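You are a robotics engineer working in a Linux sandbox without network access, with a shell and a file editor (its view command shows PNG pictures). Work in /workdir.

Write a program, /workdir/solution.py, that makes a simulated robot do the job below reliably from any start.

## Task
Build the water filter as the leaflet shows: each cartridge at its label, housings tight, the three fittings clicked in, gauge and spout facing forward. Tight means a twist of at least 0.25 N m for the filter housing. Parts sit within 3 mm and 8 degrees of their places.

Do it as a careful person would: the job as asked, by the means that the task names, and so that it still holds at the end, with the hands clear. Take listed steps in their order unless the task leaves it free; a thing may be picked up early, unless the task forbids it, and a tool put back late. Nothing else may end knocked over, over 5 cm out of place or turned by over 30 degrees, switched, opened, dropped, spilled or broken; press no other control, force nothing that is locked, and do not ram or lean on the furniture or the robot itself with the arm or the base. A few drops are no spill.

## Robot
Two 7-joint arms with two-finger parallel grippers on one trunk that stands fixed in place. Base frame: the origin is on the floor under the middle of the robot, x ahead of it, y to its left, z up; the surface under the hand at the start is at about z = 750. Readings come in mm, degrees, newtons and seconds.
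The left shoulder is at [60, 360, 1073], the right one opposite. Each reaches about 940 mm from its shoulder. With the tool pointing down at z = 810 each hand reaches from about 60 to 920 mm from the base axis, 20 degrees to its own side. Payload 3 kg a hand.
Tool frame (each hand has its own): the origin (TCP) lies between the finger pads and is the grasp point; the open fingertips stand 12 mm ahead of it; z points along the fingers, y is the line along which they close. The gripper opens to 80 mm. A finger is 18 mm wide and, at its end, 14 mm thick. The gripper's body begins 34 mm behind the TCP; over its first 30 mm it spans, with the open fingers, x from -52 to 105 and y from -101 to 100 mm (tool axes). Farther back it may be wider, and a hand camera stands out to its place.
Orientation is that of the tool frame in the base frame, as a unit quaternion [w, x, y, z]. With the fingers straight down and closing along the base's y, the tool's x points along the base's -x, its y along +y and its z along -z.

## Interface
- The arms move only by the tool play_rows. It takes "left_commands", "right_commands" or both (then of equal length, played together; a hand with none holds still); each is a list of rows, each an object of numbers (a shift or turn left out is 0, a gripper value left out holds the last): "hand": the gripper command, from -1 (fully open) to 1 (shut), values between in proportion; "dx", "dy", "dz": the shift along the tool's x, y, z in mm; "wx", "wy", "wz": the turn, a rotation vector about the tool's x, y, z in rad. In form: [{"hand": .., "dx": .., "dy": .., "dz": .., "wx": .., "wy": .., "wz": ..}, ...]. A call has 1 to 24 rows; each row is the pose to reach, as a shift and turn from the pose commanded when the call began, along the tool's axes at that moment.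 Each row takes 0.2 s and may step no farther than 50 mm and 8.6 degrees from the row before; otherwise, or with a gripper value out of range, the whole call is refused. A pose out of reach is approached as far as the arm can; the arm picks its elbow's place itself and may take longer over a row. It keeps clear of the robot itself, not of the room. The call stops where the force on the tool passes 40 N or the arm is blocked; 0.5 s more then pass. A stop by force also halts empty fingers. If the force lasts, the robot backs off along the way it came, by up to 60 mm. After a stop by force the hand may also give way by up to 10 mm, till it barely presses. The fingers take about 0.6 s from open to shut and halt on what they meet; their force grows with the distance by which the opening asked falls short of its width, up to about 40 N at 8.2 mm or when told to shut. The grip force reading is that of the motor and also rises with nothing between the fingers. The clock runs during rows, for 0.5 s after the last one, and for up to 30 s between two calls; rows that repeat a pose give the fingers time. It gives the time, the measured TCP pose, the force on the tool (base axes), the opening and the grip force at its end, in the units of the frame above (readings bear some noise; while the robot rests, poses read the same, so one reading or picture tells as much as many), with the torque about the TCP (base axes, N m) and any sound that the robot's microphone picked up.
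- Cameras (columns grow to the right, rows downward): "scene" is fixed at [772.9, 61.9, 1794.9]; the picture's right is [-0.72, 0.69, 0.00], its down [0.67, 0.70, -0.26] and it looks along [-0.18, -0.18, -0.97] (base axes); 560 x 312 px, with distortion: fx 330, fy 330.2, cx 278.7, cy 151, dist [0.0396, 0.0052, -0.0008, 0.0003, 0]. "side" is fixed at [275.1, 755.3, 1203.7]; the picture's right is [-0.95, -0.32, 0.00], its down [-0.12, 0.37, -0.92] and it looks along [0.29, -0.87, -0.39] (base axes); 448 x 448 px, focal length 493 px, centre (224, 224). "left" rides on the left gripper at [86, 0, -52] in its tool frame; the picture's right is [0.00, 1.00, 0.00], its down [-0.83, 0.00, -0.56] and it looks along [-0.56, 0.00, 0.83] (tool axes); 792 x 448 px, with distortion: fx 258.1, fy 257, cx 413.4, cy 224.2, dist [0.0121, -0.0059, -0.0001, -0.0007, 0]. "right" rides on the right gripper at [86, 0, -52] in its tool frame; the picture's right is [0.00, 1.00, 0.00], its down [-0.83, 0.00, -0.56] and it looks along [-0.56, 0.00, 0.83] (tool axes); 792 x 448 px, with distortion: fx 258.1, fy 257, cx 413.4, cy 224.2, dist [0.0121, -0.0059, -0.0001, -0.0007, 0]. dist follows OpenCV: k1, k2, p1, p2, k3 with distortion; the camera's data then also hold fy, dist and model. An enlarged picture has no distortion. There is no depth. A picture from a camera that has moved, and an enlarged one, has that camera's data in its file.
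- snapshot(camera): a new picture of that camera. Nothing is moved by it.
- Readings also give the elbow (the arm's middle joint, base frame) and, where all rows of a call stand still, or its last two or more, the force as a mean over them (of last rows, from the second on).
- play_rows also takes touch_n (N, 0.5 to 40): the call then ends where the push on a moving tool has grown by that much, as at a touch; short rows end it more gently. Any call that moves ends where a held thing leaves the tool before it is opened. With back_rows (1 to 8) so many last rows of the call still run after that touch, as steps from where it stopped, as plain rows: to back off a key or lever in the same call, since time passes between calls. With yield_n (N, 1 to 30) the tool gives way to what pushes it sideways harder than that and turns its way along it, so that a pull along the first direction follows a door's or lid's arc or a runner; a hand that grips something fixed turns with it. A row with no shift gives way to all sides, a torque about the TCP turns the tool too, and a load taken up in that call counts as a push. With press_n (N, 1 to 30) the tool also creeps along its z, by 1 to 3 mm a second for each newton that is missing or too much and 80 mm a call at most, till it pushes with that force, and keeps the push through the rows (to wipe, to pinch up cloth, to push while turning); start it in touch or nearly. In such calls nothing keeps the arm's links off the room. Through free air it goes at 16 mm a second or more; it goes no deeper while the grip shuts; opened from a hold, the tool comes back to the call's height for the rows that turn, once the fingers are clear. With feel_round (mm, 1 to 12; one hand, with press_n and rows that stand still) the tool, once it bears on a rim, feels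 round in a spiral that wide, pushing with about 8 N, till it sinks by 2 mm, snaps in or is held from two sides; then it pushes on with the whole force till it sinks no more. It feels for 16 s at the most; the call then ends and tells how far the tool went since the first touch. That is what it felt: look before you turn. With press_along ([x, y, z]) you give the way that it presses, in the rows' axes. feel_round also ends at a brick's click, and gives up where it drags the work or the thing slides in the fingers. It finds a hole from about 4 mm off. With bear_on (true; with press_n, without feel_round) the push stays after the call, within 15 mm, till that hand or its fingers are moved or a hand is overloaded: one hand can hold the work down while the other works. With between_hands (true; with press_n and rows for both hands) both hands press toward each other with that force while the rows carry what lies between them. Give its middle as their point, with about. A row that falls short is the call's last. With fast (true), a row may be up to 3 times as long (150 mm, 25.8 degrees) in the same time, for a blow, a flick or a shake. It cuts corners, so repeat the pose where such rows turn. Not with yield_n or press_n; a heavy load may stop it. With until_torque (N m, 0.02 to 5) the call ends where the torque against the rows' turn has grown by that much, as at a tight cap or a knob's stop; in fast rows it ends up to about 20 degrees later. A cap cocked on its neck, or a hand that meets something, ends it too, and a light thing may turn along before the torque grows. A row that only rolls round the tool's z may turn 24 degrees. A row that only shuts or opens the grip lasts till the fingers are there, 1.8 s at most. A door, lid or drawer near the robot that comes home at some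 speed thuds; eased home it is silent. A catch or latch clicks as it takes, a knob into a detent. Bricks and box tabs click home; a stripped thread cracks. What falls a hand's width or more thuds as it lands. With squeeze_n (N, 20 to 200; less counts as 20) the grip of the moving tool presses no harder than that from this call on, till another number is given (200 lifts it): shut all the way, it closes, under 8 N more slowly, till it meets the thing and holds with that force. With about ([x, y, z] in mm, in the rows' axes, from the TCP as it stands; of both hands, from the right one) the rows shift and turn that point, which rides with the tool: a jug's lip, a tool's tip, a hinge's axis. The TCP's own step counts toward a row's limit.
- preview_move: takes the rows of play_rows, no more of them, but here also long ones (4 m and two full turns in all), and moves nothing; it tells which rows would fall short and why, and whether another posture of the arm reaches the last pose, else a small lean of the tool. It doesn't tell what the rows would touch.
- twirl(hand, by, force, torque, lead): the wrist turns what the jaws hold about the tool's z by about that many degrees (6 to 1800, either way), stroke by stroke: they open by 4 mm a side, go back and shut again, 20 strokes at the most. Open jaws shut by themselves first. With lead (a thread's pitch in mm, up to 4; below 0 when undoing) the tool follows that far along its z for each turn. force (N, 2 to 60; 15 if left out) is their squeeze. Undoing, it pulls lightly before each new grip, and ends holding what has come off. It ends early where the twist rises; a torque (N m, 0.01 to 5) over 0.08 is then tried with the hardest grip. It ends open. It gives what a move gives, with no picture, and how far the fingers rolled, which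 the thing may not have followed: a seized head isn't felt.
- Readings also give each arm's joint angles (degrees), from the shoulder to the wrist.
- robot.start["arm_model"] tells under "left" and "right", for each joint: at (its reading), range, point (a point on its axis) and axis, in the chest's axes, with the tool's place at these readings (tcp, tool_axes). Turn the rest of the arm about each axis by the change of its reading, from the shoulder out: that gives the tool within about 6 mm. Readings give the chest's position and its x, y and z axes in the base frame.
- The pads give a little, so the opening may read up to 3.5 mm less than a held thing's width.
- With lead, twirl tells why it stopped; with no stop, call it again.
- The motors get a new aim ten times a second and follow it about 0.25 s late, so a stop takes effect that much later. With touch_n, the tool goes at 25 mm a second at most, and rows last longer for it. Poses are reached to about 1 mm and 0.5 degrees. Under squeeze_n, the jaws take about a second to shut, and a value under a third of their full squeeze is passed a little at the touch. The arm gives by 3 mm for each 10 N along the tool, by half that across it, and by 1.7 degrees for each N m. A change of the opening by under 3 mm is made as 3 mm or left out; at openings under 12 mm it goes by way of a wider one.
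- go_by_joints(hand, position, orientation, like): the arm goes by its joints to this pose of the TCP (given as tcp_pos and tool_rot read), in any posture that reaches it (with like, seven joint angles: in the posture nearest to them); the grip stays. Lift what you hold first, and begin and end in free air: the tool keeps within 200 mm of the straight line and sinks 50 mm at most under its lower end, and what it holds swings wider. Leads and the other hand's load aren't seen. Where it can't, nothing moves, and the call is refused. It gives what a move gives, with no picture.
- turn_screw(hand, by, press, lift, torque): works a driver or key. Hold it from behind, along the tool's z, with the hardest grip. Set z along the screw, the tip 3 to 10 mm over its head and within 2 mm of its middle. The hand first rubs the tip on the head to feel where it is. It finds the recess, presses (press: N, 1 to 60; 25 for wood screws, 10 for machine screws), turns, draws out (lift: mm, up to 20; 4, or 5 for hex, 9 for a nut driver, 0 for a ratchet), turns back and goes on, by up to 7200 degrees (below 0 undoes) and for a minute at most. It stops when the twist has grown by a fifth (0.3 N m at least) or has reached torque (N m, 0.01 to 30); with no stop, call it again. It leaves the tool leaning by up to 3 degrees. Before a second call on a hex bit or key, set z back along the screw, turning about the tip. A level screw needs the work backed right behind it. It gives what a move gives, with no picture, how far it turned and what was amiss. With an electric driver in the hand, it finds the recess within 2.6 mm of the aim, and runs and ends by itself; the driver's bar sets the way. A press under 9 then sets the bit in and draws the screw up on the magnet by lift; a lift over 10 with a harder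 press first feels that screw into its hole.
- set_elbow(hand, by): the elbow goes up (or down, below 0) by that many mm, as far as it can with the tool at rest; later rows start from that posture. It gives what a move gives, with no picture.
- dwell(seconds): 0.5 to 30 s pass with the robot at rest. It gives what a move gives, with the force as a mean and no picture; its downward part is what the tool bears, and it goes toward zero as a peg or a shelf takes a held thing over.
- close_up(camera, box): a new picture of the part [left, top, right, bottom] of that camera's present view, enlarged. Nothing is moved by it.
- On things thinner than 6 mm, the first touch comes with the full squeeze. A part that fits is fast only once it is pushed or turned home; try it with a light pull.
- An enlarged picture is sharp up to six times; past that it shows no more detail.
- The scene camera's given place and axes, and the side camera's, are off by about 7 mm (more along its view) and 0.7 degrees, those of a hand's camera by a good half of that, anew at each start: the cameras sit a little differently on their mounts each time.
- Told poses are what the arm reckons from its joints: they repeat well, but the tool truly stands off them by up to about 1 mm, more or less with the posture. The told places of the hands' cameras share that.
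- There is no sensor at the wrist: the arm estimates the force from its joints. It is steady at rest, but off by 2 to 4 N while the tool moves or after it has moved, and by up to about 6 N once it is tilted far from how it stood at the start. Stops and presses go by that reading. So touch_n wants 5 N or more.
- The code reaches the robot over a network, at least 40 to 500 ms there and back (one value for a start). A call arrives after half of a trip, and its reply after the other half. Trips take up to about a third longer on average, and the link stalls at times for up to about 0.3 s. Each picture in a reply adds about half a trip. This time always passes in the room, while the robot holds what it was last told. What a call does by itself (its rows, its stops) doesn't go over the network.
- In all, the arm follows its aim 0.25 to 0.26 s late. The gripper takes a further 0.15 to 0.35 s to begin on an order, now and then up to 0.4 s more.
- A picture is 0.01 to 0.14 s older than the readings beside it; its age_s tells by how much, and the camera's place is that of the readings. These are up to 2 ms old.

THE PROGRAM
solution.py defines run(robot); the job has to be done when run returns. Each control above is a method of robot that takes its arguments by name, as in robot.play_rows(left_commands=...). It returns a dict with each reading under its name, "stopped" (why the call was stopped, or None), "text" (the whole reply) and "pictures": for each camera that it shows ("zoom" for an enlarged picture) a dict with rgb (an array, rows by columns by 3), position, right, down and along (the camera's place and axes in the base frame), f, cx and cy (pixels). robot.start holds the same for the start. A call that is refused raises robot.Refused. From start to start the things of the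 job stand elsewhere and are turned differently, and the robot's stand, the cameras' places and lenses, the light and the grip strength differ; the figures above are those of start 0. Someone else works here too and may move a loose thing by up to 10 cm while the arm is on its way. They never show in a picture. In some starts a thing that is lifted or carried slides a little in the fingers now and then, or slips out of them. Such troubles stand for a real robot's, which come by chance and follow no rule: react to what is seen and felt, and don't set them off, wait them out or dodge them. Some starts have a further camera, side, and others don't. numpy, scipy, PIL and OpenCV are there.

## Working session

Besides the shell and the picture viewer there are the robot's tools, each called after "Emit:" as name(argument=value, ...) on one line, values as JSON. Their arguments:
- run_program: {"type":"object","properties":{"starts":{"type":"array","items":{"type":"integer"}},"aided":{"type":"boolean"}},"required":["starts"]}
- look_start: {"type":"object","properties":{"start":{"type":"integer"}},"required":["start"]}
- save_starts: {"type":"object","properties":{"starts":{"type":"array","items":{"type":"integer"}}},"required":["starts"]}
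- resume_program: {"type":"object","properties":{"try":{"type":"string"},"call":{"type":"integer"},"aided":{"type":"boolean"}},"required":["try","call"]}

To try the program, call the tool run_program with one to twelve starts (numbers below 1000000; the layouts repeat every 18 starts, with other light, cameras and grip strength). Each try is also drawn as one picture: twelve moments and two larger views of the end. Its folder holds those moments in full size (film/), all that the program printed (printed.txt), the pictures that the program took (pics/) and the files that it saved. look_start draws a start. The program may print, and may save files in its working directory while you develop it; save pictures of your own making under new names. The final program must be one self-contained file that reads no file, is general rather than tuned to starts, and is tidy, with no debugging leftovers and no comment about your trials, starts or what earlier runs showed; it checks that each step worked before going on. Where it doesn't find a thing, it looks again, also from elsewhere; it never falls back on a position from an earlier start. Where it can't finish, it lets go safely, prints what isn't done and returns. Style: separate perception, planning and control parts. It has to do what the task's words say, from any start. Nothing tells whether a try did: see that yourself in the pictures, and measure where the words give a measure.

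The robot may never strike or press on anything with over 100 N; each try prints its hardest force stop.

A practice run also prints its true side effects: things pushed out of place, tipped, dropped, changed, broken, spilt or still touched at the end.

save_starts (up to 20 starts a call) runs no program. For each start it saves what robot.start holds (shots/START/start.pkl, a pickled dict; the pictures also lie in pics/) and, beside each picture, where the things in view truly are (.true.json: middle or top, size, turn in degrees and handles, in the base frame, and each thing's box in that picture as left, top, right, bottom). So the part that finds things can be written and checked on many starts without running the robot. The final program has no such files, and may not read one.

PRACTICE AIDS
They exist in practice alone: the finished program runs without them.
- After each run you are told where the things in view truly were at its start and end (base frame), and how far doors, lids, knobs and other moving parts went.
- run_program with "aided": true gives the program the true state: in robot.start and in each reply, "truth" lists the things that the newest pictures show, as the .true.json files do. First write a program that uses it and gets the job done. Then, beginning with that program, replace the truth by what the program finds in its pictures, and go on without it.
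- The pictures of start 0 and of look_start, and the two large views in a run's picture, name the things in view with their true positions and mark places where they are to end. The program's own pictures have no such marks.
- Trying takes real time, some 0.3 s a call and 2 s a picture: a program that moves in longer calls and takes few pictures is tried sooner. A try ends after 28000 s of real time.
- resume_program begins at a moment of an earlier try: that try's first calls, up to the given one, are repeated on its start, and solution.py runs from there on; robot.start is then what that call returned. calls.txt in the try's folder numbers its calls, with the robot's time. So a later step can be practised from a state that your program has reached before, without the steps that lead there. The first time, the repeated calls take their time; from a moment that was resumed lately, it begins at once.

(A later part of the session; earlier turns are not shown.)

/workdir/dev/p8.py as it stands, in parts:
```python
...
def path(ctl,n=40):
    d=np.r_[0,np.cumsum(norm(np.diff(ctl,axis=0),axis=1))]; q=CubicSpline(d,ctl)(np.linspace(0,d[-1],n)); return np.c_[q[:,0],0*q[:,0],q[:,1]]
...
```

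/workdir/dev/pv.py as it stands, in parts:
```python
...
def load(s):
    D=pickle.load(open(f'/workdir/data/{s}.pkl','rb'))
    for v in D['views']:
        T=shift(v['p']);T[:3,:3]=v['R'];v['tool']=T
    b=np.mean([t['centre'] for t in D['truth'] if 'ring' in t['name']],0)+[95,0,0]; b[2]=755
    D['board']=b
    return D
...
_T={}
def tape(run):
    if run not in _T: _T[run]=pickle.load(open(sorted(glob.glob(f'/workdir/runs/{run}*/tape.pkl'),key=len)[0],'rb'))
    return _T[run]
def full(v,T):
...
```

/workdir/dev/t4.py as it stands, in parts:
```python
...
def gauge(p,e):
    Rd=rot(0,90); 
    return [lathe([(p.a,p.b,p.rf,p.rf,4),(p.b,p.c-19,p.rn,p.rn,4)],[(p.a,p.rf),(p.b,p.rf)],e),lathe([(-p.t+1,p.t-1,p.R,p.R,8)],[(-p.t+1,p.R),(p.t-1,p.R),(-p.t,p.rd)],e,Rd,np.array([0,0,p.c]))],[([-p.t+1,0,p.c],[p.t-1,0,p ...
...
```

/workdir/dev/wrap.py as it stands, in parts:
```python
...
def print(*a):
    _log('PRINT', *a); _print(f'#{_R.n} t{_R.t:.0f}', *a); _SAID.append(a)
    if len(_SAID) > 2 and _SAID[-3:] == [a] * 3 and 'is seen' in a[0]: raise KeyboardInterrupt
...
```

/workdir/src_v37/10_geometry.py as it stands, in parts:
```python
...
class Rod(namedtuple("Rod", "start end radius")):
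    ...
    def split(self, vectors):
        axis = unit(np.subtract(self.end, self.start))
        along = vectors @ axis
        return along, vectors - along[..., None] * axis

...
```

```bash
cd /workdir; ls runs/037_start208/pics/*.png | tail -32 | xargs -n1 basename | tr '\n' ' '; echo; ls runs/037_start207/pics/*.png | tail -50 | xargs -n1 basename | tr '\n' ' '; echo; cat src/22_kinds.py | sed -n 60,179p; cat src/30_edges.py | sed -n 1,80p; nproc
```

```text
360_zoom.png 371_zoom.png 418_zoom.png 420_zoom.png 428_zoom.png 437_zoom.png 439_zoom.png 445_zoom.png 446_zoom.png 454_zoom.png 520_zoom.png 522_zoom.png 526_zoom.png 528_zoom.png 536_zoom.png 537_zoom.png 547_zoom.png 549_zoom.png 557_zoom.png 558_zoom.png 576_zoom.png 578_zoom.png 586_zoom.png 596_zoom.png 598_zoom.png 605_zoom.png 606_zoom.png 629_zoom.png 631_zoom.png 637_zoom.png 638_zoom.png 642_zoom.png 
540_zoom.png 542_zoom.png 552_zoom.png 553_zoom.png 562_zoom.png 564_zoom.png 570_zoom.png 571_zoom.png 589_zoom.png 591_zoom.png 597_zoom.png 608_zoom.png 610_zoom.png 618_zoom.png 619_zoom.png 638_zoom.png 641_zoom.png 647_zoom.png 648_zoom.png 651_zoom.png 670_zoom.png 671_zoom.png 674_zoom.png 677_zoom.png 696_zoom.png 697_zoom.png 700_zoom.png 702_zoom.png 721_zoom.png 722_zoom.png 731_left.png 733_left.png 735_left.png 738_right.png 740_right.png 743_left.png 745_left.png 747_left.png 750_right.png 752_right.png 758_zoom.png 760_zoom.png 766_zoom.png 768_zoom.png 772_zoom.png 774_zoom.png 781_zoom.png 782_zoom.png 786_zoom.png 788_zoom.png 
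    def symmetries(self):
        ends = [SAME, around(self.middle, turn(X, 180))][:1 + self.reversible]
        return np.array([end @ turn(Z, spin) for end in ends for spin in (range(0, 360, 10) if self.round else [0])])

    def outline(self):
        return np.vstack([solid.skin(6) for solid in self.shape.solids or [Rod(-2 * Z, 2 * Z, 28.5)]])


def lying(height, roll=0, dip=0):
    return shift(0, 0, height) @ turn(Y, 90 + dip) @ turn(Z, roll)


def cartridge(name, key):
    return Kind(name, cartridge_shape(key), key, 45 * Z, 38.15 * Z, 76, [SAME, lying(20)],
                grasps([61 * Z], (0, 15, 30, 45, 55), 39, 58) + grasps([48 * Z], (70, 90), 39, 56)
                + grasps([(-7, 0, 66)], (45, 60), 39, 47, risk=2)
                + grasps([(-7, 0, z) for z in (42, 66)], (90,), 39, 47, risk=2)
                + grasps([(-9, 0, 38.15)], (90,), 75.5, 80, rolls=(90,), risk=4), reversible=True)


RINGS = Kind("ring", RING, RED, 0 * Z, 0 * Z, 56, [shift(0, 0, 10), shift(0, 0, 2)], [
    grasp for slant in (0, 10, 20) for y in (26.3, -26.3)
    for grasp in grasps([(0, y, fingertip_depth(slant) - 1.3)], [slant], RING_WALL, 16)]
    + grasps([8.5 * Z], (0, 18), 55.5, 64, risk=5), count=3)
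SEDIMENT, CARBON, MINERAL = cartridge("sediment", BEIGE), cartridge("carbon", DARK), cartridge("mineral", GREEN)
CAPS = Kind("cap", CAP, BLUE, 8 * Z, 6 * Z, 46, [SAME], [
    grasp for slant in (0, 12, 24)
    for grasp in grasps([(fingertip_depth(slant) + 1.5) * Z], [slant], 45, 60)], count=3)
HOUSINGS = Kind("housing", housing_shape(), PALE_BLUE, 47 * Z, 47.5 * Z, 95, [SAME, lying(28, dip=0.6)],
                grasps([79 * Z], (0, 15, 30), 54, 68) + grasps([(-2, 0, 82)], (40, 50), 54, 68)
                + grasps([(-2, 0, z) for z in (28, 47, 66)], (70, 90), 54, 66)
                + grasps([(-8.5, 0, z) for z in (23, 47, 76)], (90,), 54, 62, risk=2), count=3)
IN_HOLDER = shift(0, 0, 1)
GAUGE_LYING, CONNECTOR_LYING = [lying(8.6, 0, 0.6), lying(8.6, 180, 0.6)], [lying(9, dip=2)]
SPOUT_LYING = [lying(7.5, 90, 1), lying(7.5, -90, 1)]
GAUGE = Kind("gauge", gauge_shape(), BRASS, 14 * Z, 31 * Z, 62, [IN_HOLDER, *GAUGE_LYING],
             grasps([50 * Z], (0, 15, 28), 16, 30, (90, -90)) + grasps([(-7.5, 0, 45)], (45,), 37.5, 50, (0, 180))
             + pinches(GAUGE_LYING, [(0, 43.5, yaw) for yaw in range(-45, 46, 15)], 37.5, 48)
             + grasps([(-6, 0, 14)], (90,), 16, 26, (0, 180)) + pinches(GAUGE_LYING, [(0, 31.2, 90)], 62, 71, 3),
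             round=False, stem=True)
CONNECTOR = Kind("connector", connector_shape(), ORANGE, 23 * Z, 23 * Z, 46, [IN_HOLDER, *CONNECTOR_LYING],
                 grasps([31 * Z], (0, 15, 30), 15.5, 28) + grasps([(-7.5, 0, 30)], (45,), 15.5, 28)
                 + pinches(CONNECTOR_LYING, [(0, 10, 0), (0, 21, 0), (0, 32, 0)], 15.8, 25)
                 + pinches(CONNECTOR_LYING, [(0, 23, 90)], 45, 54, 1), stem=True)
SPOUT = Kind("spout", spout_shape(), LIGHT, np.array([-28, 0, 114]), np.array([-27, 0, 59]), 118,
             [IN_HOLDER, *SPOUT_LYING],
             grasps([(-4, 0, 99)], (0, 15, -15, 30), 9.5, 26) + grasps([(-9.2, 0, 34)], (45,), 14.5, 28, (90, -90))
             + pinches(SPOUT_LYING, [(0, 26, 0), (0, 35, 0)], 14.5, 26, steepest=42)
             + pinches(SPOUT_LYING, [(0, 58, 0), (0, 78, 0), (-32, 113.2, 90), (-58.1, 90, 0)], 9.8, 20, 2, 42),
             round=False, stem=True)
CARTRIDGES = [SEDIMENT, CARBON, MINERAL]
KINDS = [RINGS, CAPS, CONNECTOR, MINERAL, HOUSINGS, GAUGE, CARBON, SEDIMENT, SPOUT]


def in_holder(kind, pose):
    return kind.stem and pose[2, 2] > 0.5


@dataclass(eq=False)
class Part:
    kind: Kind
    pose: np.ndarray
    score: float = 1.0

    @property
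    def middle(self):
        return carry(self.pose, self.kind.middle)

    @property
    def upright(self):
        return self.pose[2, 2] > 0.85

    @property
    def solids(self):
        return [solid.at(self.pose) for solid in self.kind.shape.solids]

    @property
    def outline(self):
        return carry(self.pose, self.kind.outline)


OPEN, PLACED, DONE = "open", "placed", "done"  # a placed part has yet to be made fast and checked


@dataclass(eq=False)
class Goal:
    """A part's place on the base: heights are those of the part's lower end."""
    kind: Kind
    spot: np.ndarray
    entry: float  # where it meets what it goes onto,
    landing: float  # where it is let go,
    home: float  # and where it ends
    state: str = OPEN
    turned: float = 0  # how far a housing has been screwed

    @property
    def play(self):
        """A part that stops less than this above its landing is past the entry."""
        return min(0.6 * (self.entry - self.landing), 20)

    def pose(self, base, height):
        return base @ shift(self.spot + height * Z)

    def part(self, base):
        return Part(self.kind, self.pose(base, self.home if self.state == DONE else self.landing))


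def leaflet_steps(labels):
    """The leaflet's steps in their order; within a step the order is free."""
    return [
        [Goal(RINGS, seat, 32, 15.5, 2) for seat in SEATS],
        [Goal(kind, seat, 30, 14, 14) for kind, seat in zip(labels[::-1], SEATS[::-1])],
        [Goal(CAPS, seat, 90, 81, 81) for seat in SEATS[::-1]],
        [Goal(HOUSINGS, seat, 93, 12, 4.5) for seat in SEATS],
        [Goal(kind, PORTS[kind.name], 14, 2, 1) for kind in (GAUGE, CONNECTOR)],
        [Goal(SPOUT, PORTS["spout"], 14, 2, 1)]]



# ======================================================================================
# Perception
# ======================================================================================

Match = namedtuple("Match", "pose score")


class View:
    """A picture without distortion, as log colours, with the pose of its camera."""

    def __init__(self, picture, tool, mount_error=SAME, blockers=()):
        rgb, self.focal = picture["rgb"], picture["f"]
        self.centre = np.array([picture["cx"], picture["cy"]]) - 0.5
        if picture.get("dist") is not None:
            ideal = np.array([[self.focal, 0, self.centre[0]], [0, self.focal, self.centre[1]], Z])
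            lens = ideal.copy()
            lens[1, 1] = picture.get("fy", self.focal)
            rgb = cv2.undistort(rgb, lens, np.asarray(picture["dist"], float), None, ideal)
        rgb = rgb.astype(np.float32) + 1
        sparse = np.log(rgb[::6, ::6]).reshape(-1, 3)
        grey = np.median(sparse - sparse.mean(1, keepdims=True), 0) + np.median(sparse)
        self.tones = {0: np.log(rgb * np.exp(-grey).astype(np.float32) + 0.12)}
        self.size = np.array(rgb.shape[1::-1])
        axes = np.array([picture["right"], picture["down"], picture["along"]]).T
        told = shift(picture["position"])
        told[:3, :3] = Rotation.from_matrix(axes).as_matrix()
        self.tool, self.mount, self.blockers = tool, inverse(tool) @ told, list(blockers)
        self.remount(mount_error)

    def remount(self, mount_error):
        self.camera = self.tool @ mount_error @ self.mount
        self.eye = place(self.camera)

    def project(self, points):
        """The pixels of points, and the picture's scale there in pixels per mm."""
        local = (points - self.eye) @ self.camera[:3, :3]
        scale = self.focal / np.maximum(local[..., 2], 10)
        return local[..., :2] * scale[..., None] + self.centre, scale

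    def shows(self, pixels, border=4):
        return ((pixels > border) & (pixels < self.size - 1 - border)).all(-1)

    def tone(self, pixels, blur):
        level = 1.5 ** round(math.log(max(blur, 0.7), 1.5))
        if level not in self.tones:
            self.tones[level] = cv2.GaussianBlur(self.tones[0], (0, 0), level)
        return cv2.remap(self.tones[level], pixels.astype(np.float32), None, cv2.INTER_LINEAR,
                         borderMode=cv2.BORDER_REPLICATE)

    def normals(self, edges):
        """Pixels, scales and inward normals of edges in this picture."""
        pixels, scale = self.project(edges.points)
        along = unit(self.project(edges.points + 0.1 * edges.tangents)[0] - pixels)
        normal = along[:, ::-1] * (1, -1)
        inward = self.project(edges.points + 0.1 * edges.inwards)[0] - pixels
        return pixels, scale, normal * np.sign((normal * inward).sum(1, keepdims=True))


def contrast(shape, inside, outside, beyond, keys):
    """How much the colours across edges look as their keys expect.

    Chrome is full of edges, so its outline is the last one before a calm ground.
    """
    as_keyed, stands_out = dot(inside - outside, keys), 5 * norm(inside - outside, axis=-1)
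    if shape.chrome:
        return np.maximum(as_keyed, stands_out / (1 + (norm(outside - beyond, axis=-1) / 0.15) ** 2))
    return np.where(keys.any(-1), as_keyed, stands_out)


def support(shape, pose, views, gap, offsets=np.zeros((1, 3)), blockers=(), stride=1):
    """For each offset of the pose, how well (-1 to 1) the edges are borne out within gap mm."""
    total, count = np.zeros(len(offsets)), np.zeros(len(offsets))
    for view in views:
        edges = shape.edges(pose, view.eye, [*blockers, *view.blockers])
        edges = Edges(*(column[::stride] for column in edges))
        if not len(edges.points):
            continue
        _, scale, normal = view.normals(edges)
        pixels = view.project(edges.points + offsets[:, None])[0]
2
```

```bash
cd /workdir; python dev/mont.py 6 0.42 0 $(ls runs/037_start208/pics/*.png | tail -24); cp pics/a.png pics/b.png; python dev/mont.py 6 0.42 0 $(ls runs/037_start207/pics/*.png | tail -36); cat dev/mont.py; cat runs/037_start208/pics/526_zoom.json
```

```text
import sys
from PIL import Image, ImageDraw
def mont(files,out,cols=3,scale=.66,rot=True):
    ims=[]
    for f in files:
        im=Image.open(f).convert('RGB') if isinstance(f,str) else Image.fromarray(f)
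        if rot: im=im.rotate(180)
        im=im.resize((int(im.width*scale),int(im.height*scale)),Image.LANCZOS)
        if isinstance(f,str): ImageDraw.Draw(im).text((2,2),f.split('/')[-1],fill=(255,255,0))
        ims.append(im)
    w=max(i.width for i in ims);h=max(i.height for i in ims)
    W=Image.new('RGB',(w*cols,h*((len(ims)+cols-1)//cols)))
    for i,im in enumerate(ims): W.paste(im,((i%cols)*w,(i//cols)*h))
    W.save(out)
if __name__=='__main__':
    mont(sys.argv[4:],'/workdir/pics/a.png',int(sys.argv[1]),float(sys.argv[2]),bool(int(sys.argv[3])))
{"position": [607.4, 313.7, 968.4], "right": [-0.78, -0.6258, 0.0092], "down": [-0.6162, 0.7652, -0.1865], "along": [0.1097, -0.1512, -0.9824], "f": 966.5, "cx": 65.2, "cy": 128.6, "age_s": 0.027}
```

View /workdir/pics/b.png

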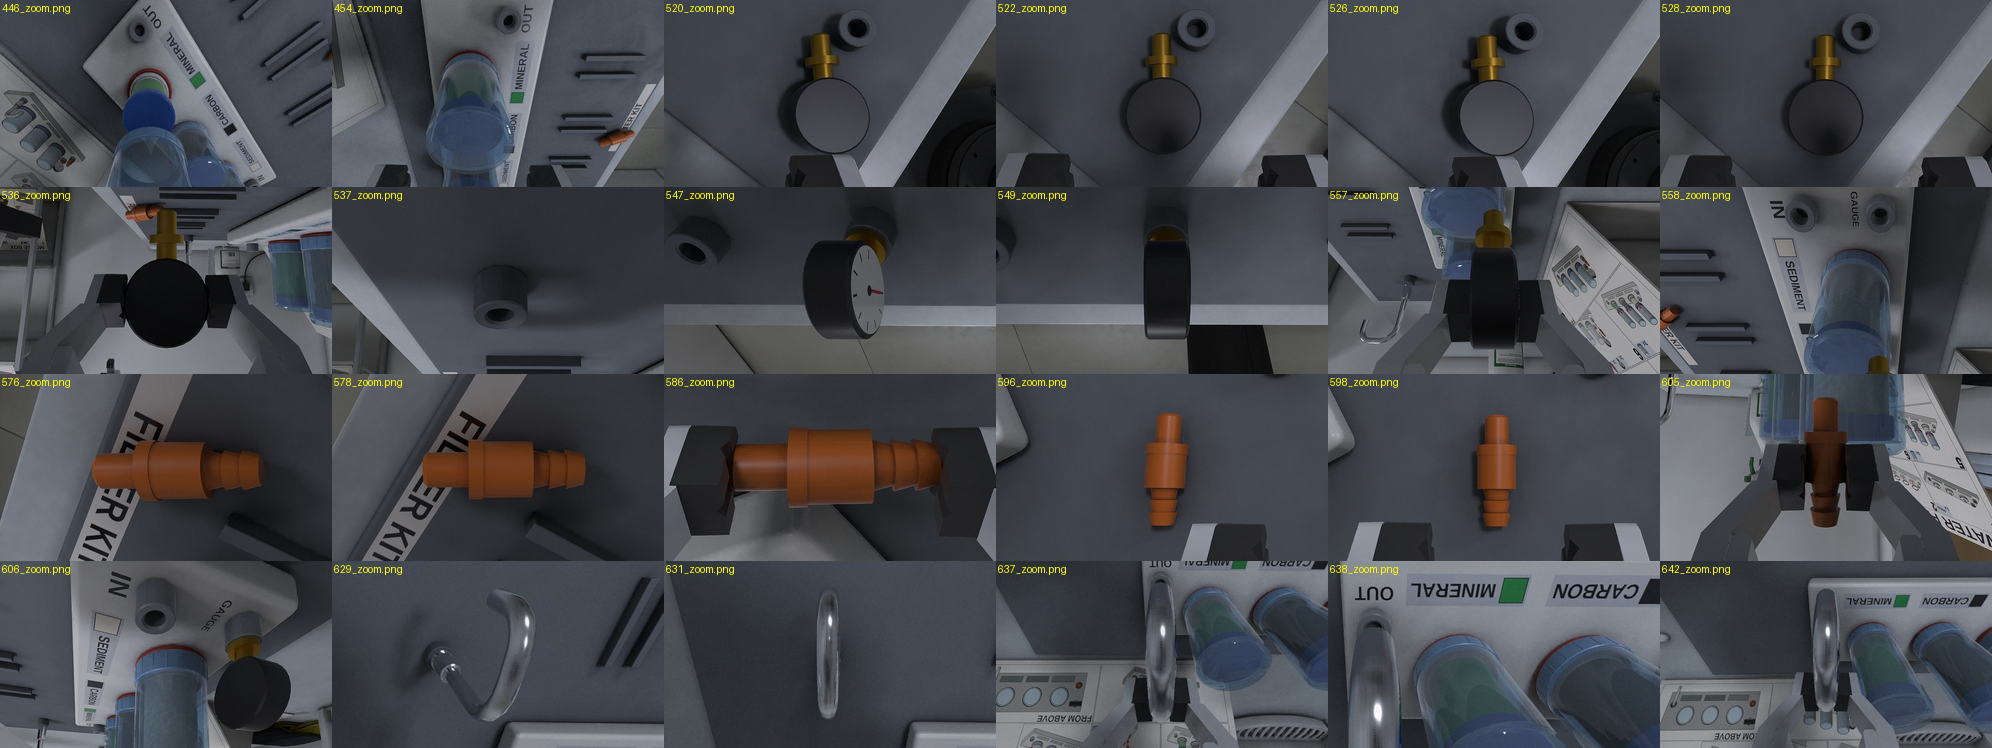

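View /workdir/pics/a.png

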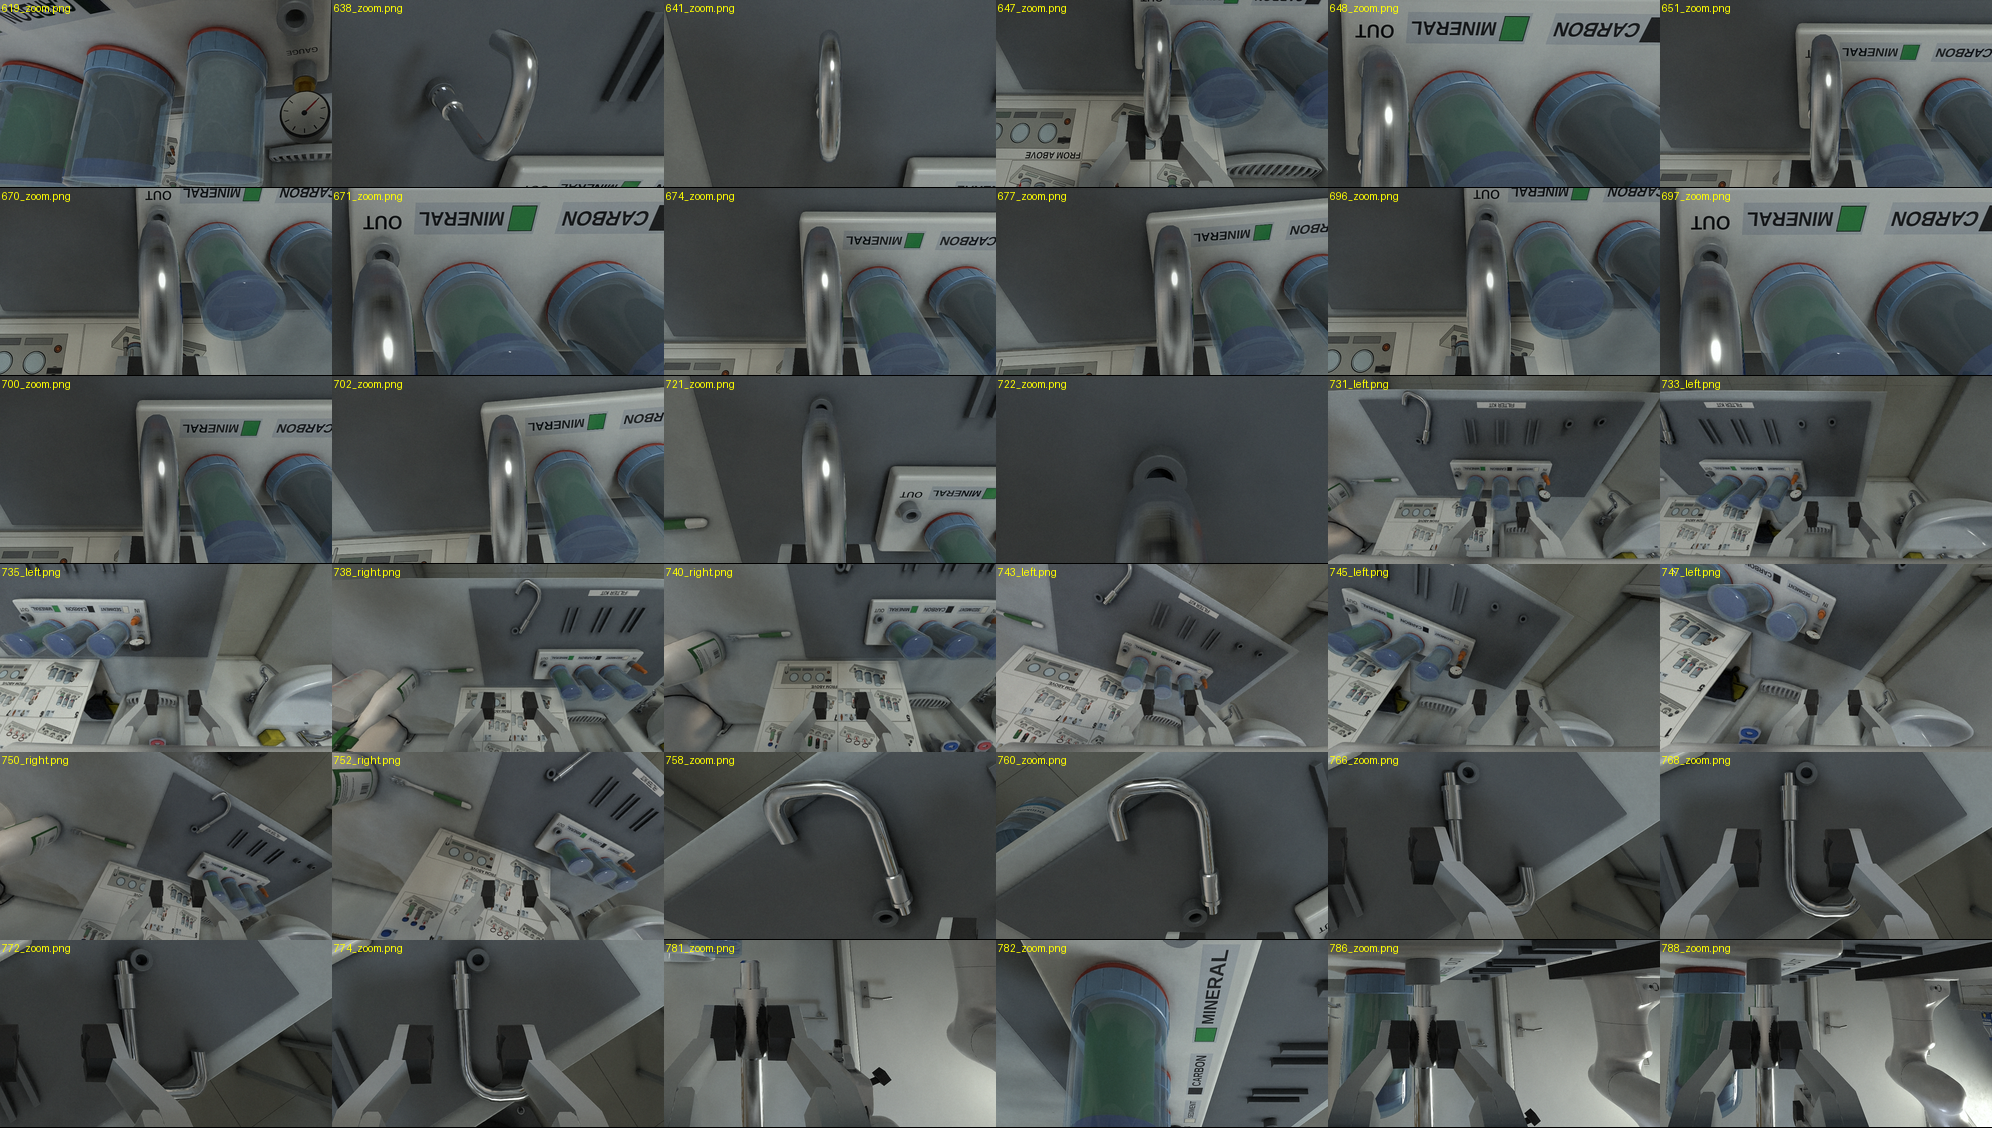

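```bash
cd /workdir; sed -n '778,795p' runs/037_start207/calls.txt | cut -c1-330; cat > dev/a.py <<'E'
import json,numpy as np
for n in (786,788):
    j=json.load(open(f'/workdir/runs/037_start207/pics/{n}_zoom.json'));print(j, np.degrees(np.arctan2(j['right'][1],j['right'][0])))
E
python dev/a.py; grep -n "def gauge_shape" -A16 src/20_shapes.py src/22_kinds.py; grep -n "def spout_shape" -A16 src/20_shapes.py src/22_kinds.py; sed -n 80,130p src/30_edges.py; ls runs | tail -70 | tr '\n' ' '
```

```text
{'position': [673.8, -231.7, 801.9], 'right': [-1.0, -0.0099, -0.003], 'down': [-0.0048, 0.1781, 0.984], 'along': [-0.0092, 0.984, -0.1781], 'f': 453.1, 'cx': 211.3, 'cy': 49.6, 'age_s': 0.045} -179.43279031307668
{'position': [689.6, -230.8, 802.1], 'right': [-0.9872, -0.1597, -0.0053], 'down': [-0.033, 0.1715, 0.9846], 'along': [-0.1564, 0.9722, -0.1746], 'f': 452.3, 'cx': 234.1, 'cy': 51.2, 'age_s': 0.031} -170.81083122496688
src/20_shapes.py:162:def gauge_shape():
src/20_shapes.py-163-    dial = shift(0, 0, 43.5) @ turn(Y, -90)
src/20_shapes.py-164-    shape = Shape().wall(0, 12, 5, BRASS).wall(12, 16, 8.5, BRASS).wall(16, 25, 5, BRASS)
src/20_shapes.py-165-    shape.rim(0.3, 4.6, BRASS, -1).rim(12, 8.5, BRASS, -1).rim(16, 8.5, BRASS, 1)
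src/20_shapes.py-166-    shape.wall(-8, 8, 19, DARK, dial).rim(-7, 18.9, DARK, -1, dial).rim(7, 18.9, DARK, 1, dial)
src/20_shapes.py-167-    return shape.disc(8.5, 17.3, LIGHT, 1, dial)
src/20_shapes.py-168-
src/20_shapes.py-169-
src/20_shapes.py-170-def spout_shape():
src/20_shapes.py-171-    bends = np.array([(0, 45), (0, 60), (0, 75), (-0.9, 87), (-4.2, 97.8), (-10.6, 106), (-20.1, 111.4),
src/20_shapes.py-172-                      (-32, 113.2), (-45, 112.3), (-54.8, 106), (-58, 95), (-58.2, 82)])
src/20_shapes.py-173-    path = np.insert(CubicSpline(range(12), bends)(np.linspace(0, 11, 34)), 1, 0, axis=1)
src/20_shapes.py-174-    shape = Shape(chrome=True).tube(path, 4.8, ANY).wall(17, 43.5, 7.4, ANY).rim(43.5, 7.55, ANY, 1)
src/20_shapes.py-175-    shape.rim(80.3, 5, ANY, -1, shift(-58.2, 0, 0))
src/20_shapes.py-176-    shape.solids += [Rod(a, b, 5) for a, b in itertools.pairwise(path[::3])] + [Rod(0 * Z, 17 * Z, 7)]
src/20_shapes.py-177-    return shape
src/20_shapes.py-178-
src/20_shapes.py:170:def spout_shape():
src/20_shapes.py-171-    bends = np.array([(0, 45), (0, 60), (0, 75), (-0.9, 87), (-4.2, 97.8), (-10.6, 106), (-20.1, 111.4),
src/20_shapes.py-172-                      (-32, 113.2), (-45, 112.3), (-54.8, 106), (-58, 95), (-58.2, 82)])
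src/20_shapes.py-173-    path = np.insert(CubicSpline(range(12), bends)(np.linspace(0, 11, 34)), 1, 0, axis=1)
src/20_shapes.py-174-    shape = Shape(chrome=True).tube(path, 4.8, ANY).wall(17, 43.5, 7.4, ANY).rim(43.5, 7.55, ANY, 1)
src/20_shapes.py-175-    shape.rim(80.3, 5, ANY, -1, shift(-58.2, 0, 0))
src/20_shapes.py-176-    shape.solids += [Rod(a, b, 5) for a, b in itertools.pairwise(path[::3])] + [Rod(0 * Z, 17 * Z, 7)]
src/20_shapes.py-177-    return shape
src/20_shapes.py-178-
src/20_shapes.py-179-
src/20_shapes.py-180-BASE, ROUGH_BASE = base_shape(False), base_shape(True)
src/20_shapes.py-181-RING = Shape().tube(26.3 * circle(40), 2.2, RED)
src/20_shapes.py-182-CAP = Shape().wall(0, 11, 23, BLUE).rim(0.3, 23, BLUE, -1).bevel(12.2, 23, 1.6, BLUE)
src/20_shapes.py-183-
        pixels = view.project(edges.points + offsets[:, None])[0]
        step = np.maximum(gap * scale, 1.3)
        across, blur = normal * step[:, None], 0.45 * np.median(step)
        step = contrast(shape, *(view.tone(pixels + k * across, blur) for k in (1, -1, -3)), edges.keys)
        if shape.chrome:  # any change of colour counts, but in clutter there is as much along the edge
            along = across[:, ::-1] * (1, -1)
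            step -= 3 * norm(view.tone(pixels + along, blur) - view.tone(pixels - along, blur), axis=-1)
        shown = view.shows(pixels)
        total += (np.tanh(step) * shown).sum(1)
        count += shown.sum(1)
    return total / np.maximum(count, 25 / stride)


def scan(shape, poses, offsets, views, gap, blockers=(), stride=1):
    """Each pose at its best offset, the best first."""
    found = []
    for pose in poses:
        scores = support(shape, pose, views, gap, offsets, blockers, stride)
        found.append(Match(shift(offsets[scores.argmax()]) @ pose, scores.max()))
    return sorted(found, key=lambda match: -match.score)


def edge_equations(shape, pose, view, reach, pivot, blockers=()):
    """Seek each edge within about reach mm: rows @ twist = misses, with their weights."""
    edges = shape.edges(pose, view.eye, [*blockers, *view.blockers])
    pixels, scale, normal = view.normals(edges)
    shown = view.shows(pixels)
    if not shown.any():
        return np.zeros((0, 6)), np.zeros(0), np.zeros(0)
    points, keys, pixels, scale, normal = (
        a[shown] for a in (edges.points, edges.keys, pixels, scale, normal))
    spread = max(reach * np.median(scale), 1.0)
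    pitch = max(spread / 5, 1.0)
    span, ground = int(2.5 * spread / pitch) + 4, max(3, round(1.3 * np.median(scale) / pitch))
    ticks = np.arange(-span - ground, span + 1) * pitch
    line = pixels[:, None] + ticks[:, None] * normal[:, None]
    aside = (normal[:, ::-1] * (1, -1) * np.maximum(0.7 * scale, 1)[:, None])[:, None]
    profile = sum(view.tone(line + k * aside, pitch) for k in (-1, 0, 1)) / 3
    response = contrast(shape, profile[:, ground + 4:], profile[:, ground:-4], profile[:, :-ground - 4], keys[:, None])
    before, here, after = response[:, :-2], response[:, 1:-1], response[:, 2:]
    peak = (here >= before) & (here > after) & (here > 0)
    where = ticks[ground + 3:-3] + peak * pitch * (before - after) / np.minimum(2 * (before + after) - 4 * here, -1e-6)
    merit = peak * np.tanh(np.maximum(here, 0)) ** 1.5 * np.exp(-0.5 * (where / spread) ** 2)
    best = np.arange(len(points)), merit.argmax(1)
    depthwise = ((pixels - view.centre) * normal).sum(1) / view.focal
    pull = np.c_[normal, -depthwise] @ view.camera[:3, :3].T
    weights = merit[best] / (merit[best] + 0.15) / (0.25 ** 2 + (0.5 / scale) ** 2)
    return np.c_[pull, np.cross(points - pivot, pull)], where[best] / scale, weights


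def robust_solution(rows, misses, weights, firmness, drift, reach):
028_start66 028_start67 028_start68 028_start69 028_start70 028_start71 028_start82 028_start83 028_start84 028_start85 028_start87 028_start89 029_start0 029_start13 029_start3 030_start66 031_start1 031_start16 031_start2 031_start7 032_start66 033_start102 033_start103 033_start90 033_start91 033_start92 033_start93 033_start94 033_start95 033_start96 033_start97 033_start98 033_start99 034_start100 034_start101 034_start104 034_start105 034_start106 034_start107 034_start108 034_start109 034_start110 034_start111 034_start112 034_start113 035_start114 035_start115 035_start116 035_start117 035_start118 035_start119 035_start120 035_start121 035_start122 035_start123 035_start124 035_start130 036_start119 037_start200 037_start201 037_start202 037_start203 037_start204 037_start205 037_start206 037_start207 037_start208 037_start209 037_start210 037_start211 
```

```bash
cd /workdir; sed -n 1,120p src/50_control.py; sed -n 120,195p src/50_control.py
```

```text
# ======================================================================================
# Control
# ======================================================================================

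ROW_FIELDS, ROWS_PER_CALL = ("dx", "dy", "dz", "wx", "wy", "wz"), 23
FULLY_OPEN, TOUCH = 80, 8
CAMERA_SPOT = np.array([86.3, 0, -52.4])  # in the tool frame
SERVO_PLAY = np.r_[[0.6] * 3, [0.005] * 3]  # how far a free tool stands off its command


class Setback(Exception):
    """A step went otherwise than planned."""


class Blocked(Setback):
    """A step failed in a way that another grasp or tool pose may avoid."""


def row(step):
    return dict(zip(ROW_FIELDS, np.asarray(step, float).tolist()))


class Arm:
    """One arm with its gripper and its camera."""

    def __init__(self, robot, side):
        self.robot, self.side = robot, side
        self.shoulder = np.add(robot.start["chest position"], robot.start["arm_model"][side]["point"][0])
        self.mount_error, self.reading_errors, self.clicks, self.shut = SAME, [], 0, False
        self.read(robot.start)
        self.lens = self.view(robot.start["pictures"][side])
        self.commanded, self.easy_joints = self.pose, self.joints

    def read(self, reply):
        def reading(name):
            return np.array(reply[f"{self.side}_{name}"])

        self.reading = reading("tcp_pos")
        self.pose = shift(self.reading - np.median(self.reading_errors or [0], 0))
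        self.pose[:3, :3] = Rotation.from_quat(np.roll(reading("tool_rot"), -1)).as_matrix()
        self.force, self.torque, self.joints = reading("ft_force"), reading("ft_torque"), reading("joint angles")
        self.width = float(reading("grip_width"))
        self.clicks += bool(re.search(r"heard:.*(snap|click)", reply["text"]))

    @property
    def height(self):
        return self.pose[2, 3]

    @property
    def roll(self):
        return self.joints[6]

    def command(self, rows, **options):
        """Play rows and tell whether something stopped them."""
        try:
            reply = self.robot.play_rows(**{f"{self.side}_commands": rows}, **options)
        except self.robot.Refused as refusal:
            raise Blocked(f"a move was refused: {refusal}") from refusal
        self.read(reply)
        # Rows count from the commanded pose, which is followed here as far as the readings agree.
        asked = self.commanded @ twist(np.array([rows[-1].get(name, 0.0) for name in ROW_FIELDS]), 0 * Z)
        play = np.clip(0.7 * untwist(inverse(self.pose) @ asked, 0 * Z), -SERVO_PLAY, SERVO_PLAY)
        self.commanded = self.pose if reply["stopped"] else self.pose @ twist(play, 0 * Z)
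        if "left the tool" in (reply["stopped"] or ""):
            raise Setback("a part slipped out of the fingers")
        return bool(reply["stopped"])

    def rows(self, poses):
        steps = [untwist(inverse(self.commanded) @ pose, 0 * Z) for pose in poses]
        for before, step in itertools.pairwise(steps):  # a turn may go on past half a circle
            step[3:] = min(step[3:], step[3:] - 2 * math.pi * unit(step[3:]), key=lambda way: norm(way - before[3:]))
        return [row(step) for step in steps]

    def follow(self, poses, **options):
        """Go through the poses and tell whether something stopped the tool."""
        for first in range(0, len(poses), ROWS_PER_CALL):
            batch = poses[max(first - 1, 0):first + ROWS_PER_CALL]
            if self.command(self.rows(batch), **options):
                return True
            if any(np.greater(gap(self.pose, batch[-1]), (12, 5))):
                raise Blocked(f"the {self.side} arm fell short of its aim")
        return False

    def fly(self, *legs):
        """Go through free air; the tool lags, so it is given time at each corner."""
        if self.follow([pose for leg in legs for pose in [*leg, leg[-1], leg[-1]]][:-2]):
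            raise Blocked(f"the {self.side} arm met something on its way")

    def line(self, target, stride):
        self.fly(straight(self.pose, target, stride))

    def settle(self, target):
        """Go to a nearby pose as exactly as the arm can."""
        for _ in range(3):
            if any(np.greater(gap(self.commanded, target), (0.5, 0.3))):
                self.line(target, 15)

    def feel(self, *targets, slack=3):
        """Go gently through some poses till the tool touches; tell how far short of the last it stopped."""
        path = [pose for a, b in itertools.pairwise([self.pose, *targets]) for pose in straight(a, b, 1.6)]
        for _ in range(4):
            before = self.pose
            touched = self.follow(path[2:-5:3] + path[-5:], touch_n=TOUCH)
            if not touched or gap(self.pose, path[-1])[0] < slack or gap(self.pose, before)[0] < 1.5:
                break
            path = path[np.argmin([gap(self.pose, pose)[0] for pose in path]):]
        return gap(self.pose, path[-1])[0]

    def lift(self, height, stride):
        """Pull gently upward and tell whether what the fingers hold came along."""
        return not self.follow(straight(self.pose, shift(height * Z) @ self.pose, stride), touch_n=TOUCH)

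    def feel_round(self):
        """Let a part that bears on a rim find its way in; then ease off."""
        down = -self.pose[2, :3]
        self.command([{"dz": 0}] * 4, press_n=10, feel_round=4, press_along=down.tolist())
        self.command([row(-2.5 * down)])

    def push_down(self):
    def push_down(self):
        """Push straight down, harder and harder, till it clicks; then ease off."""
        down, free, top, clicks, pushed = -self.pose[2, :3], self.force[2], self.height, self.clicks, 0
        while self.clicks == clicks and pushed < 30 and self.force[2] - free < 31:
            pushed += 2
            if self.command([row(down), row(2 * down)]):
                return
        self.command([row(down * (top - self.height - pushed))])

    def spin(self, axis, degrees, pitch, step, **options):
        """Turn clockwise about an upward axis (tool frame) through the TCP, sinking by a thread's pitch."""
        count = math.ceil(abs(degrees) / step)
        for first in range(0, count, ROWS_PER_CALL):
            angles = np.arange(1, min(ROWS_PER_CALL, count - first) + 1) * degrees / count
            if self.command([row(np.r_[-axis * pitch * angle / 360, -axis * math.radians(angle)])
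                             for angle in angles], **options):
                return True
        return False

    def wring(self, axis, torque):
        """Turn on clockwise by small steps till the twist is there."""
        for _ in range(12):
            if self.torque[2] < torque:
                self.spin(axis, 1.3, 0, 2)

    def open_to(self, opening):
        if self.shut or abs(self.width - opening) > 1:
            self.shut = False
            self.command([{"hand": max(1 - 2 * opening / FULLY_OPEN, -1)}])

    def grip(self):
        self.shut = True
        self.command([{"hand": 1}])

    def release_ring(self, outward):
        """Open a little while shifting outward, as the finger inside the ring has little room."""
        self.shut = False
        self.command([{"hand": 0.7, "dy": outward}, {"dy": 2 * outward}, {"dy": 2 * outward}])

    def unwind(self, tool):
        """Go to a pose in free air with the joints much as they stood at the start."""
        with contextlib.suppress(self.robot.Refused):
            self.read(self.robot.go_by_joints(
                hand=self.side, position=place(tool).tolist(), like=self.easy_joints.tolist(),
                orientation=np.roll(Rotation.from_matrix(tool[:3, :3]).as_quat(), 1).tolist()))
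            self.commanded = self.pose

    def shortfall(self, poses):
        """The index of the first of these poses that the arm would not reach, or None."""
        preview = self.robot.preview_move(**{f"{self.side}_commands": self.rows(poses)})
        short = re.search(r"fall short\D*(\d+)", preview["text"])
        return int(short[1]) - 1 if short else None

    def view(self, picture):
        """Prepare a picture; the place of its camera also tells the TCP better than its own reading."""
        self.pose = shift(picture["position"] - carry(self.pose, CAMERA_SPOT)) @ self.pose
        self.reading_errors.append(self.reading - place(self.pose))
        tips = [(self.width / 2 + 7.5) * side * Y for side in (1, -1)]
        fingers = [Rod(tip + 12 * Z, tip - 12 * Z, 11) for tip in tips]
        fingers += [Rod(tip - 12 * Z, tip + 14 * unit(tip) - 36 * Z, 13) for tip in tips]
        return View(picture, self.pose, self.mount_error, [finger.at(self.pose) for finger in fingers])

    def snapshot(self):
        return self.view(self.robot.snapshot(camera=self.side)["pictures"][self.side])

    def zoom(self, points, margin=0):
        """An enlarged picture that holds these points and a margin as far as the camera sees them."""
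        self.lens.tool = self.pose
        self.lens.remount(self.mount_error)
        points = np.vstack([points + margin * corner for corner in lattice(*[(-0.7, 0.7)] * 3)])
        pixels, size = np.clip(self.lens.project(points)[0], 0, self.lens.size), self.lens.size
        half = size / 2 * np.clip((np.ptp(pixels, axis=0) / size).max(), 1 / 6, 1)
        middle = np.clip((pixels.min(0) + pixels.max(0)) / 2, half, size - half)
        box = np.r_[middle - half, middle + half].round().astype(int).tolist()
        return self.view(self.robot.close_up(camera=self.side, box=box)["pictures"]["zoom"])
```

```bash
cd /workdir; sed -n 1,45p src/20_shapes.py; grep -n "def edges" -A32 src/20_shapes.py; grep -n "def patch" -A6 src/10_geometry.py; grep -n "def beside" -A8 src/40_plan.py
cat > dev/a.py <<'E'
import sys; sys.path.insert(0,'/workdir/dev')
from pv import *
import pv
out=[]
for d in sorted(glob.glob('/workdir/runs/03[35]_start*/tape.pkl')):
    run=d.split('/')[-2]
    T=tape(run)
    for f in T['fits']:
        if f['name']=='look_closely' and f['args'][0][1]=='gauge':
            a=full(f['args'],T); r=full(f['result'],T)
            out.append(('g',run,f['n'],r.pose,[(v.tones[0].astype(np.float16),v.focal,v.centre,v.size,v.camera,v.tool,[(b.start,b.end,b.radius) for b in v.blockers]) for v in a[1]]))
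    pv._T.clear()
pickle.dump(out,open('/workdir/data/gauge.pkl','wb'));print(len(out))
E
time python dev/a.py
```

```text
# ======================================================================================
# The kit: what its parts look like, how they rest and where they are held
# ======================================================================================

# A key weighs log(red, green, blue) so that it is higher inside an edge than outside.
RED, ORANGE, BRASS = np.array([(2, -2, 0), (1.6, 0, -1.6), (1, 1, -2)])
BLUE, GREEN, PALE_BLUE, BEIGE = np.array([(-2.3, 0, 2.3), (-1.6, 3.2, -1.6), (-10, 0, 10), (8, 4, -12)])
DARK, LIGHT, ANY = np.array([(-1.5, -1.5, -1.5), (1.5, 1.5, 1.5), (0, 0, 0)])

Edges = namedtuple("Edges", "points tangents inwards keys")


class Shape:
    """The edges that a rigid thing shows, drawn in its own frame."""

    def __init__(self, clear=False, chrome=False):
        self.clear, self.chrome = clear, chrome
        self.likely = 0.2 if clear else 0.25 if chrome else 0.3  # the least score that it gets where it really is
        self.fixed = np.zeros((0, 6, 3))  # point, tangent, inward, key, two face normals
        self.round = np.zeros((0, 4, 3))  # axis point, tangent, radius, key
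        self.solids = []

    def _add(self, pose, points, tangents, inwards, key, face, other_face):
        rows = np.stack(np.broadcast_arrays(points, tangents, inwards, key, face, other_face), 1)
        rows[:, [1, 2, 4, 5]] = rows[:, [1, 2, 4, 5]] @ pose[:3, :3].T
        rows[:, 0] = carry(pose, points)
        self.fixed = np.concatenate([self.fixed, rows])
        return self

    @staticmethod
    def _hoop(z, radius):
        out = circle(int(14 + 1.2 * radius))
        return out * radius + z * Z, np.cross(Z, out), out

    def rim(self, z, radius, key, facing, pose=SAME):
        """The end of a cylinder, where it stands out against the background."""
        points, tangents, out = self._hoop(z, radius)
        return self._add(pose, points, tangents, -out - facing * Z, key, out, facing * Z)

    def bevel(self, z, radius, size, key):
        """The top of a cylinder with its edge bevelled."""
        for height, reach, lower in ((z - size, radius, True), (z, radius - size, False)):
            points, tangents, out = self._hoop(height, reach)
            self._add(SAME, points, tangents, -out - Z, key, unit(out + Z), out if lower else Z)
84:    def edges(self, pose, eye, blockers=()):
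85-        """The edges in sight of the eye when the thing has this pose."""
86-        local_eye = carry(inverse(pose), eye)
87-        sight = unit(local_eye - self.fixed[:, 0])
88-        facing = np.einsum("nfk,nk->nf", self.fixed[:, 4:], sight) > 0.12
89-        rows = [self.fixed[facing[:, 0] ^ facing[:, 1], :4]]
90-        middle, tangent, radius, key = self.round.transpose(1, 0, 2)
91-        sight = local_eye - middle
92-        sight -= tangent * (sight * tangent).sum(1, keepdims=True)
93-        near = np.minimum(radius / (norm(sight, axis=1, keepdims=True) + 1e-9), 1)
94-        aside = np.cross(tangent, unit(sight)) * np.sqrt(1 - near ** 2)
95-        for out in (near * unit(sight) + aside, near * unit(sight) - aside):
96-            rows.append(np.stack([middle + radius * out, tangent, -out, key], 1)[near[:, 0] < 0.7])
97-        rows = np.concatenate(rows)
98-        if self.chrome and abs(pose[2, 2]) < 0.7:  # lying, it mirrors the bright ceiling all along
99-            rows[:, 3] = 2 * LIGHT
100-        for solid in () if self.clear else self.solids:
101-            rows = rows[~solid.hides(rows[:, 0], local_eye)]
102-        rows[:, :3] = rows[:, :3] @ pose[:3, :3].T
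103-        rows[:, 0] += place(pose)
104-        for solid in blockers:
105-            rows = rows[~solid.hides(rows[:, 0], eye)]
106-        return Edges(*rows.transpose(1, 0, 2))
107-
108-
109-# The board's frame lies in the middle of its top; x points away from its front edge.
110-TABLE_HEIGHT, BOARD_THICKNESS = 750, 5
111-TABLE_FRONT, TABLE_LEFT = -190, 380
112-BOARD = Shape().rectangle(0 * Z, 170, 350, DARK, 14)
113-RAILS = [np.array([-95, y, 0]) for y in (85, 0, -85)]
114-HOLDERS = {"gauge": np.array([-125, 255, 0]), "connector": np.array([-120, 175, 0]),
115-           "spout": np.array([-70, -235, 0])}
116-HOLDER = Shape().wall(0, 14, 9.8, ANY).disc(14, 9.6, LIGHT, 1).disc(14, 5.3, DARK, 1)
118:def patch(half, step):
119-    """Level offsets that cover a square."""
120-    ticks = np.arange(-round(half / step), round(half / step) + 1) * step
121-    return lattice(ticks, ticks, [0])
122-
123-
124-class Rod(namedtuple("Rod", "start end radius")):
155:def beside(shoulder, tool):
156-    """A pose for a second look at what the tool points at, from the easier side."""
157-    sides = np.array([tool @ shift(0, aside, 0) for aside in (70, -70)])
158-    return within_reach(shoulder, sides[descent_strain(shoulder, sides).argmin()])
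159-
160-
161-def route(shoulder, start, roll, target, points, relief, loaded):
162-    """The legs of a way up and over everything to a tool pose, or to the lowest free place above it."""
163-    stride, floor = (30, 0) if loaded else (44, CRUISING_HEIGHT)
55
real	0m3.806s
user	0m2.700s
sys	0m1.189s
```

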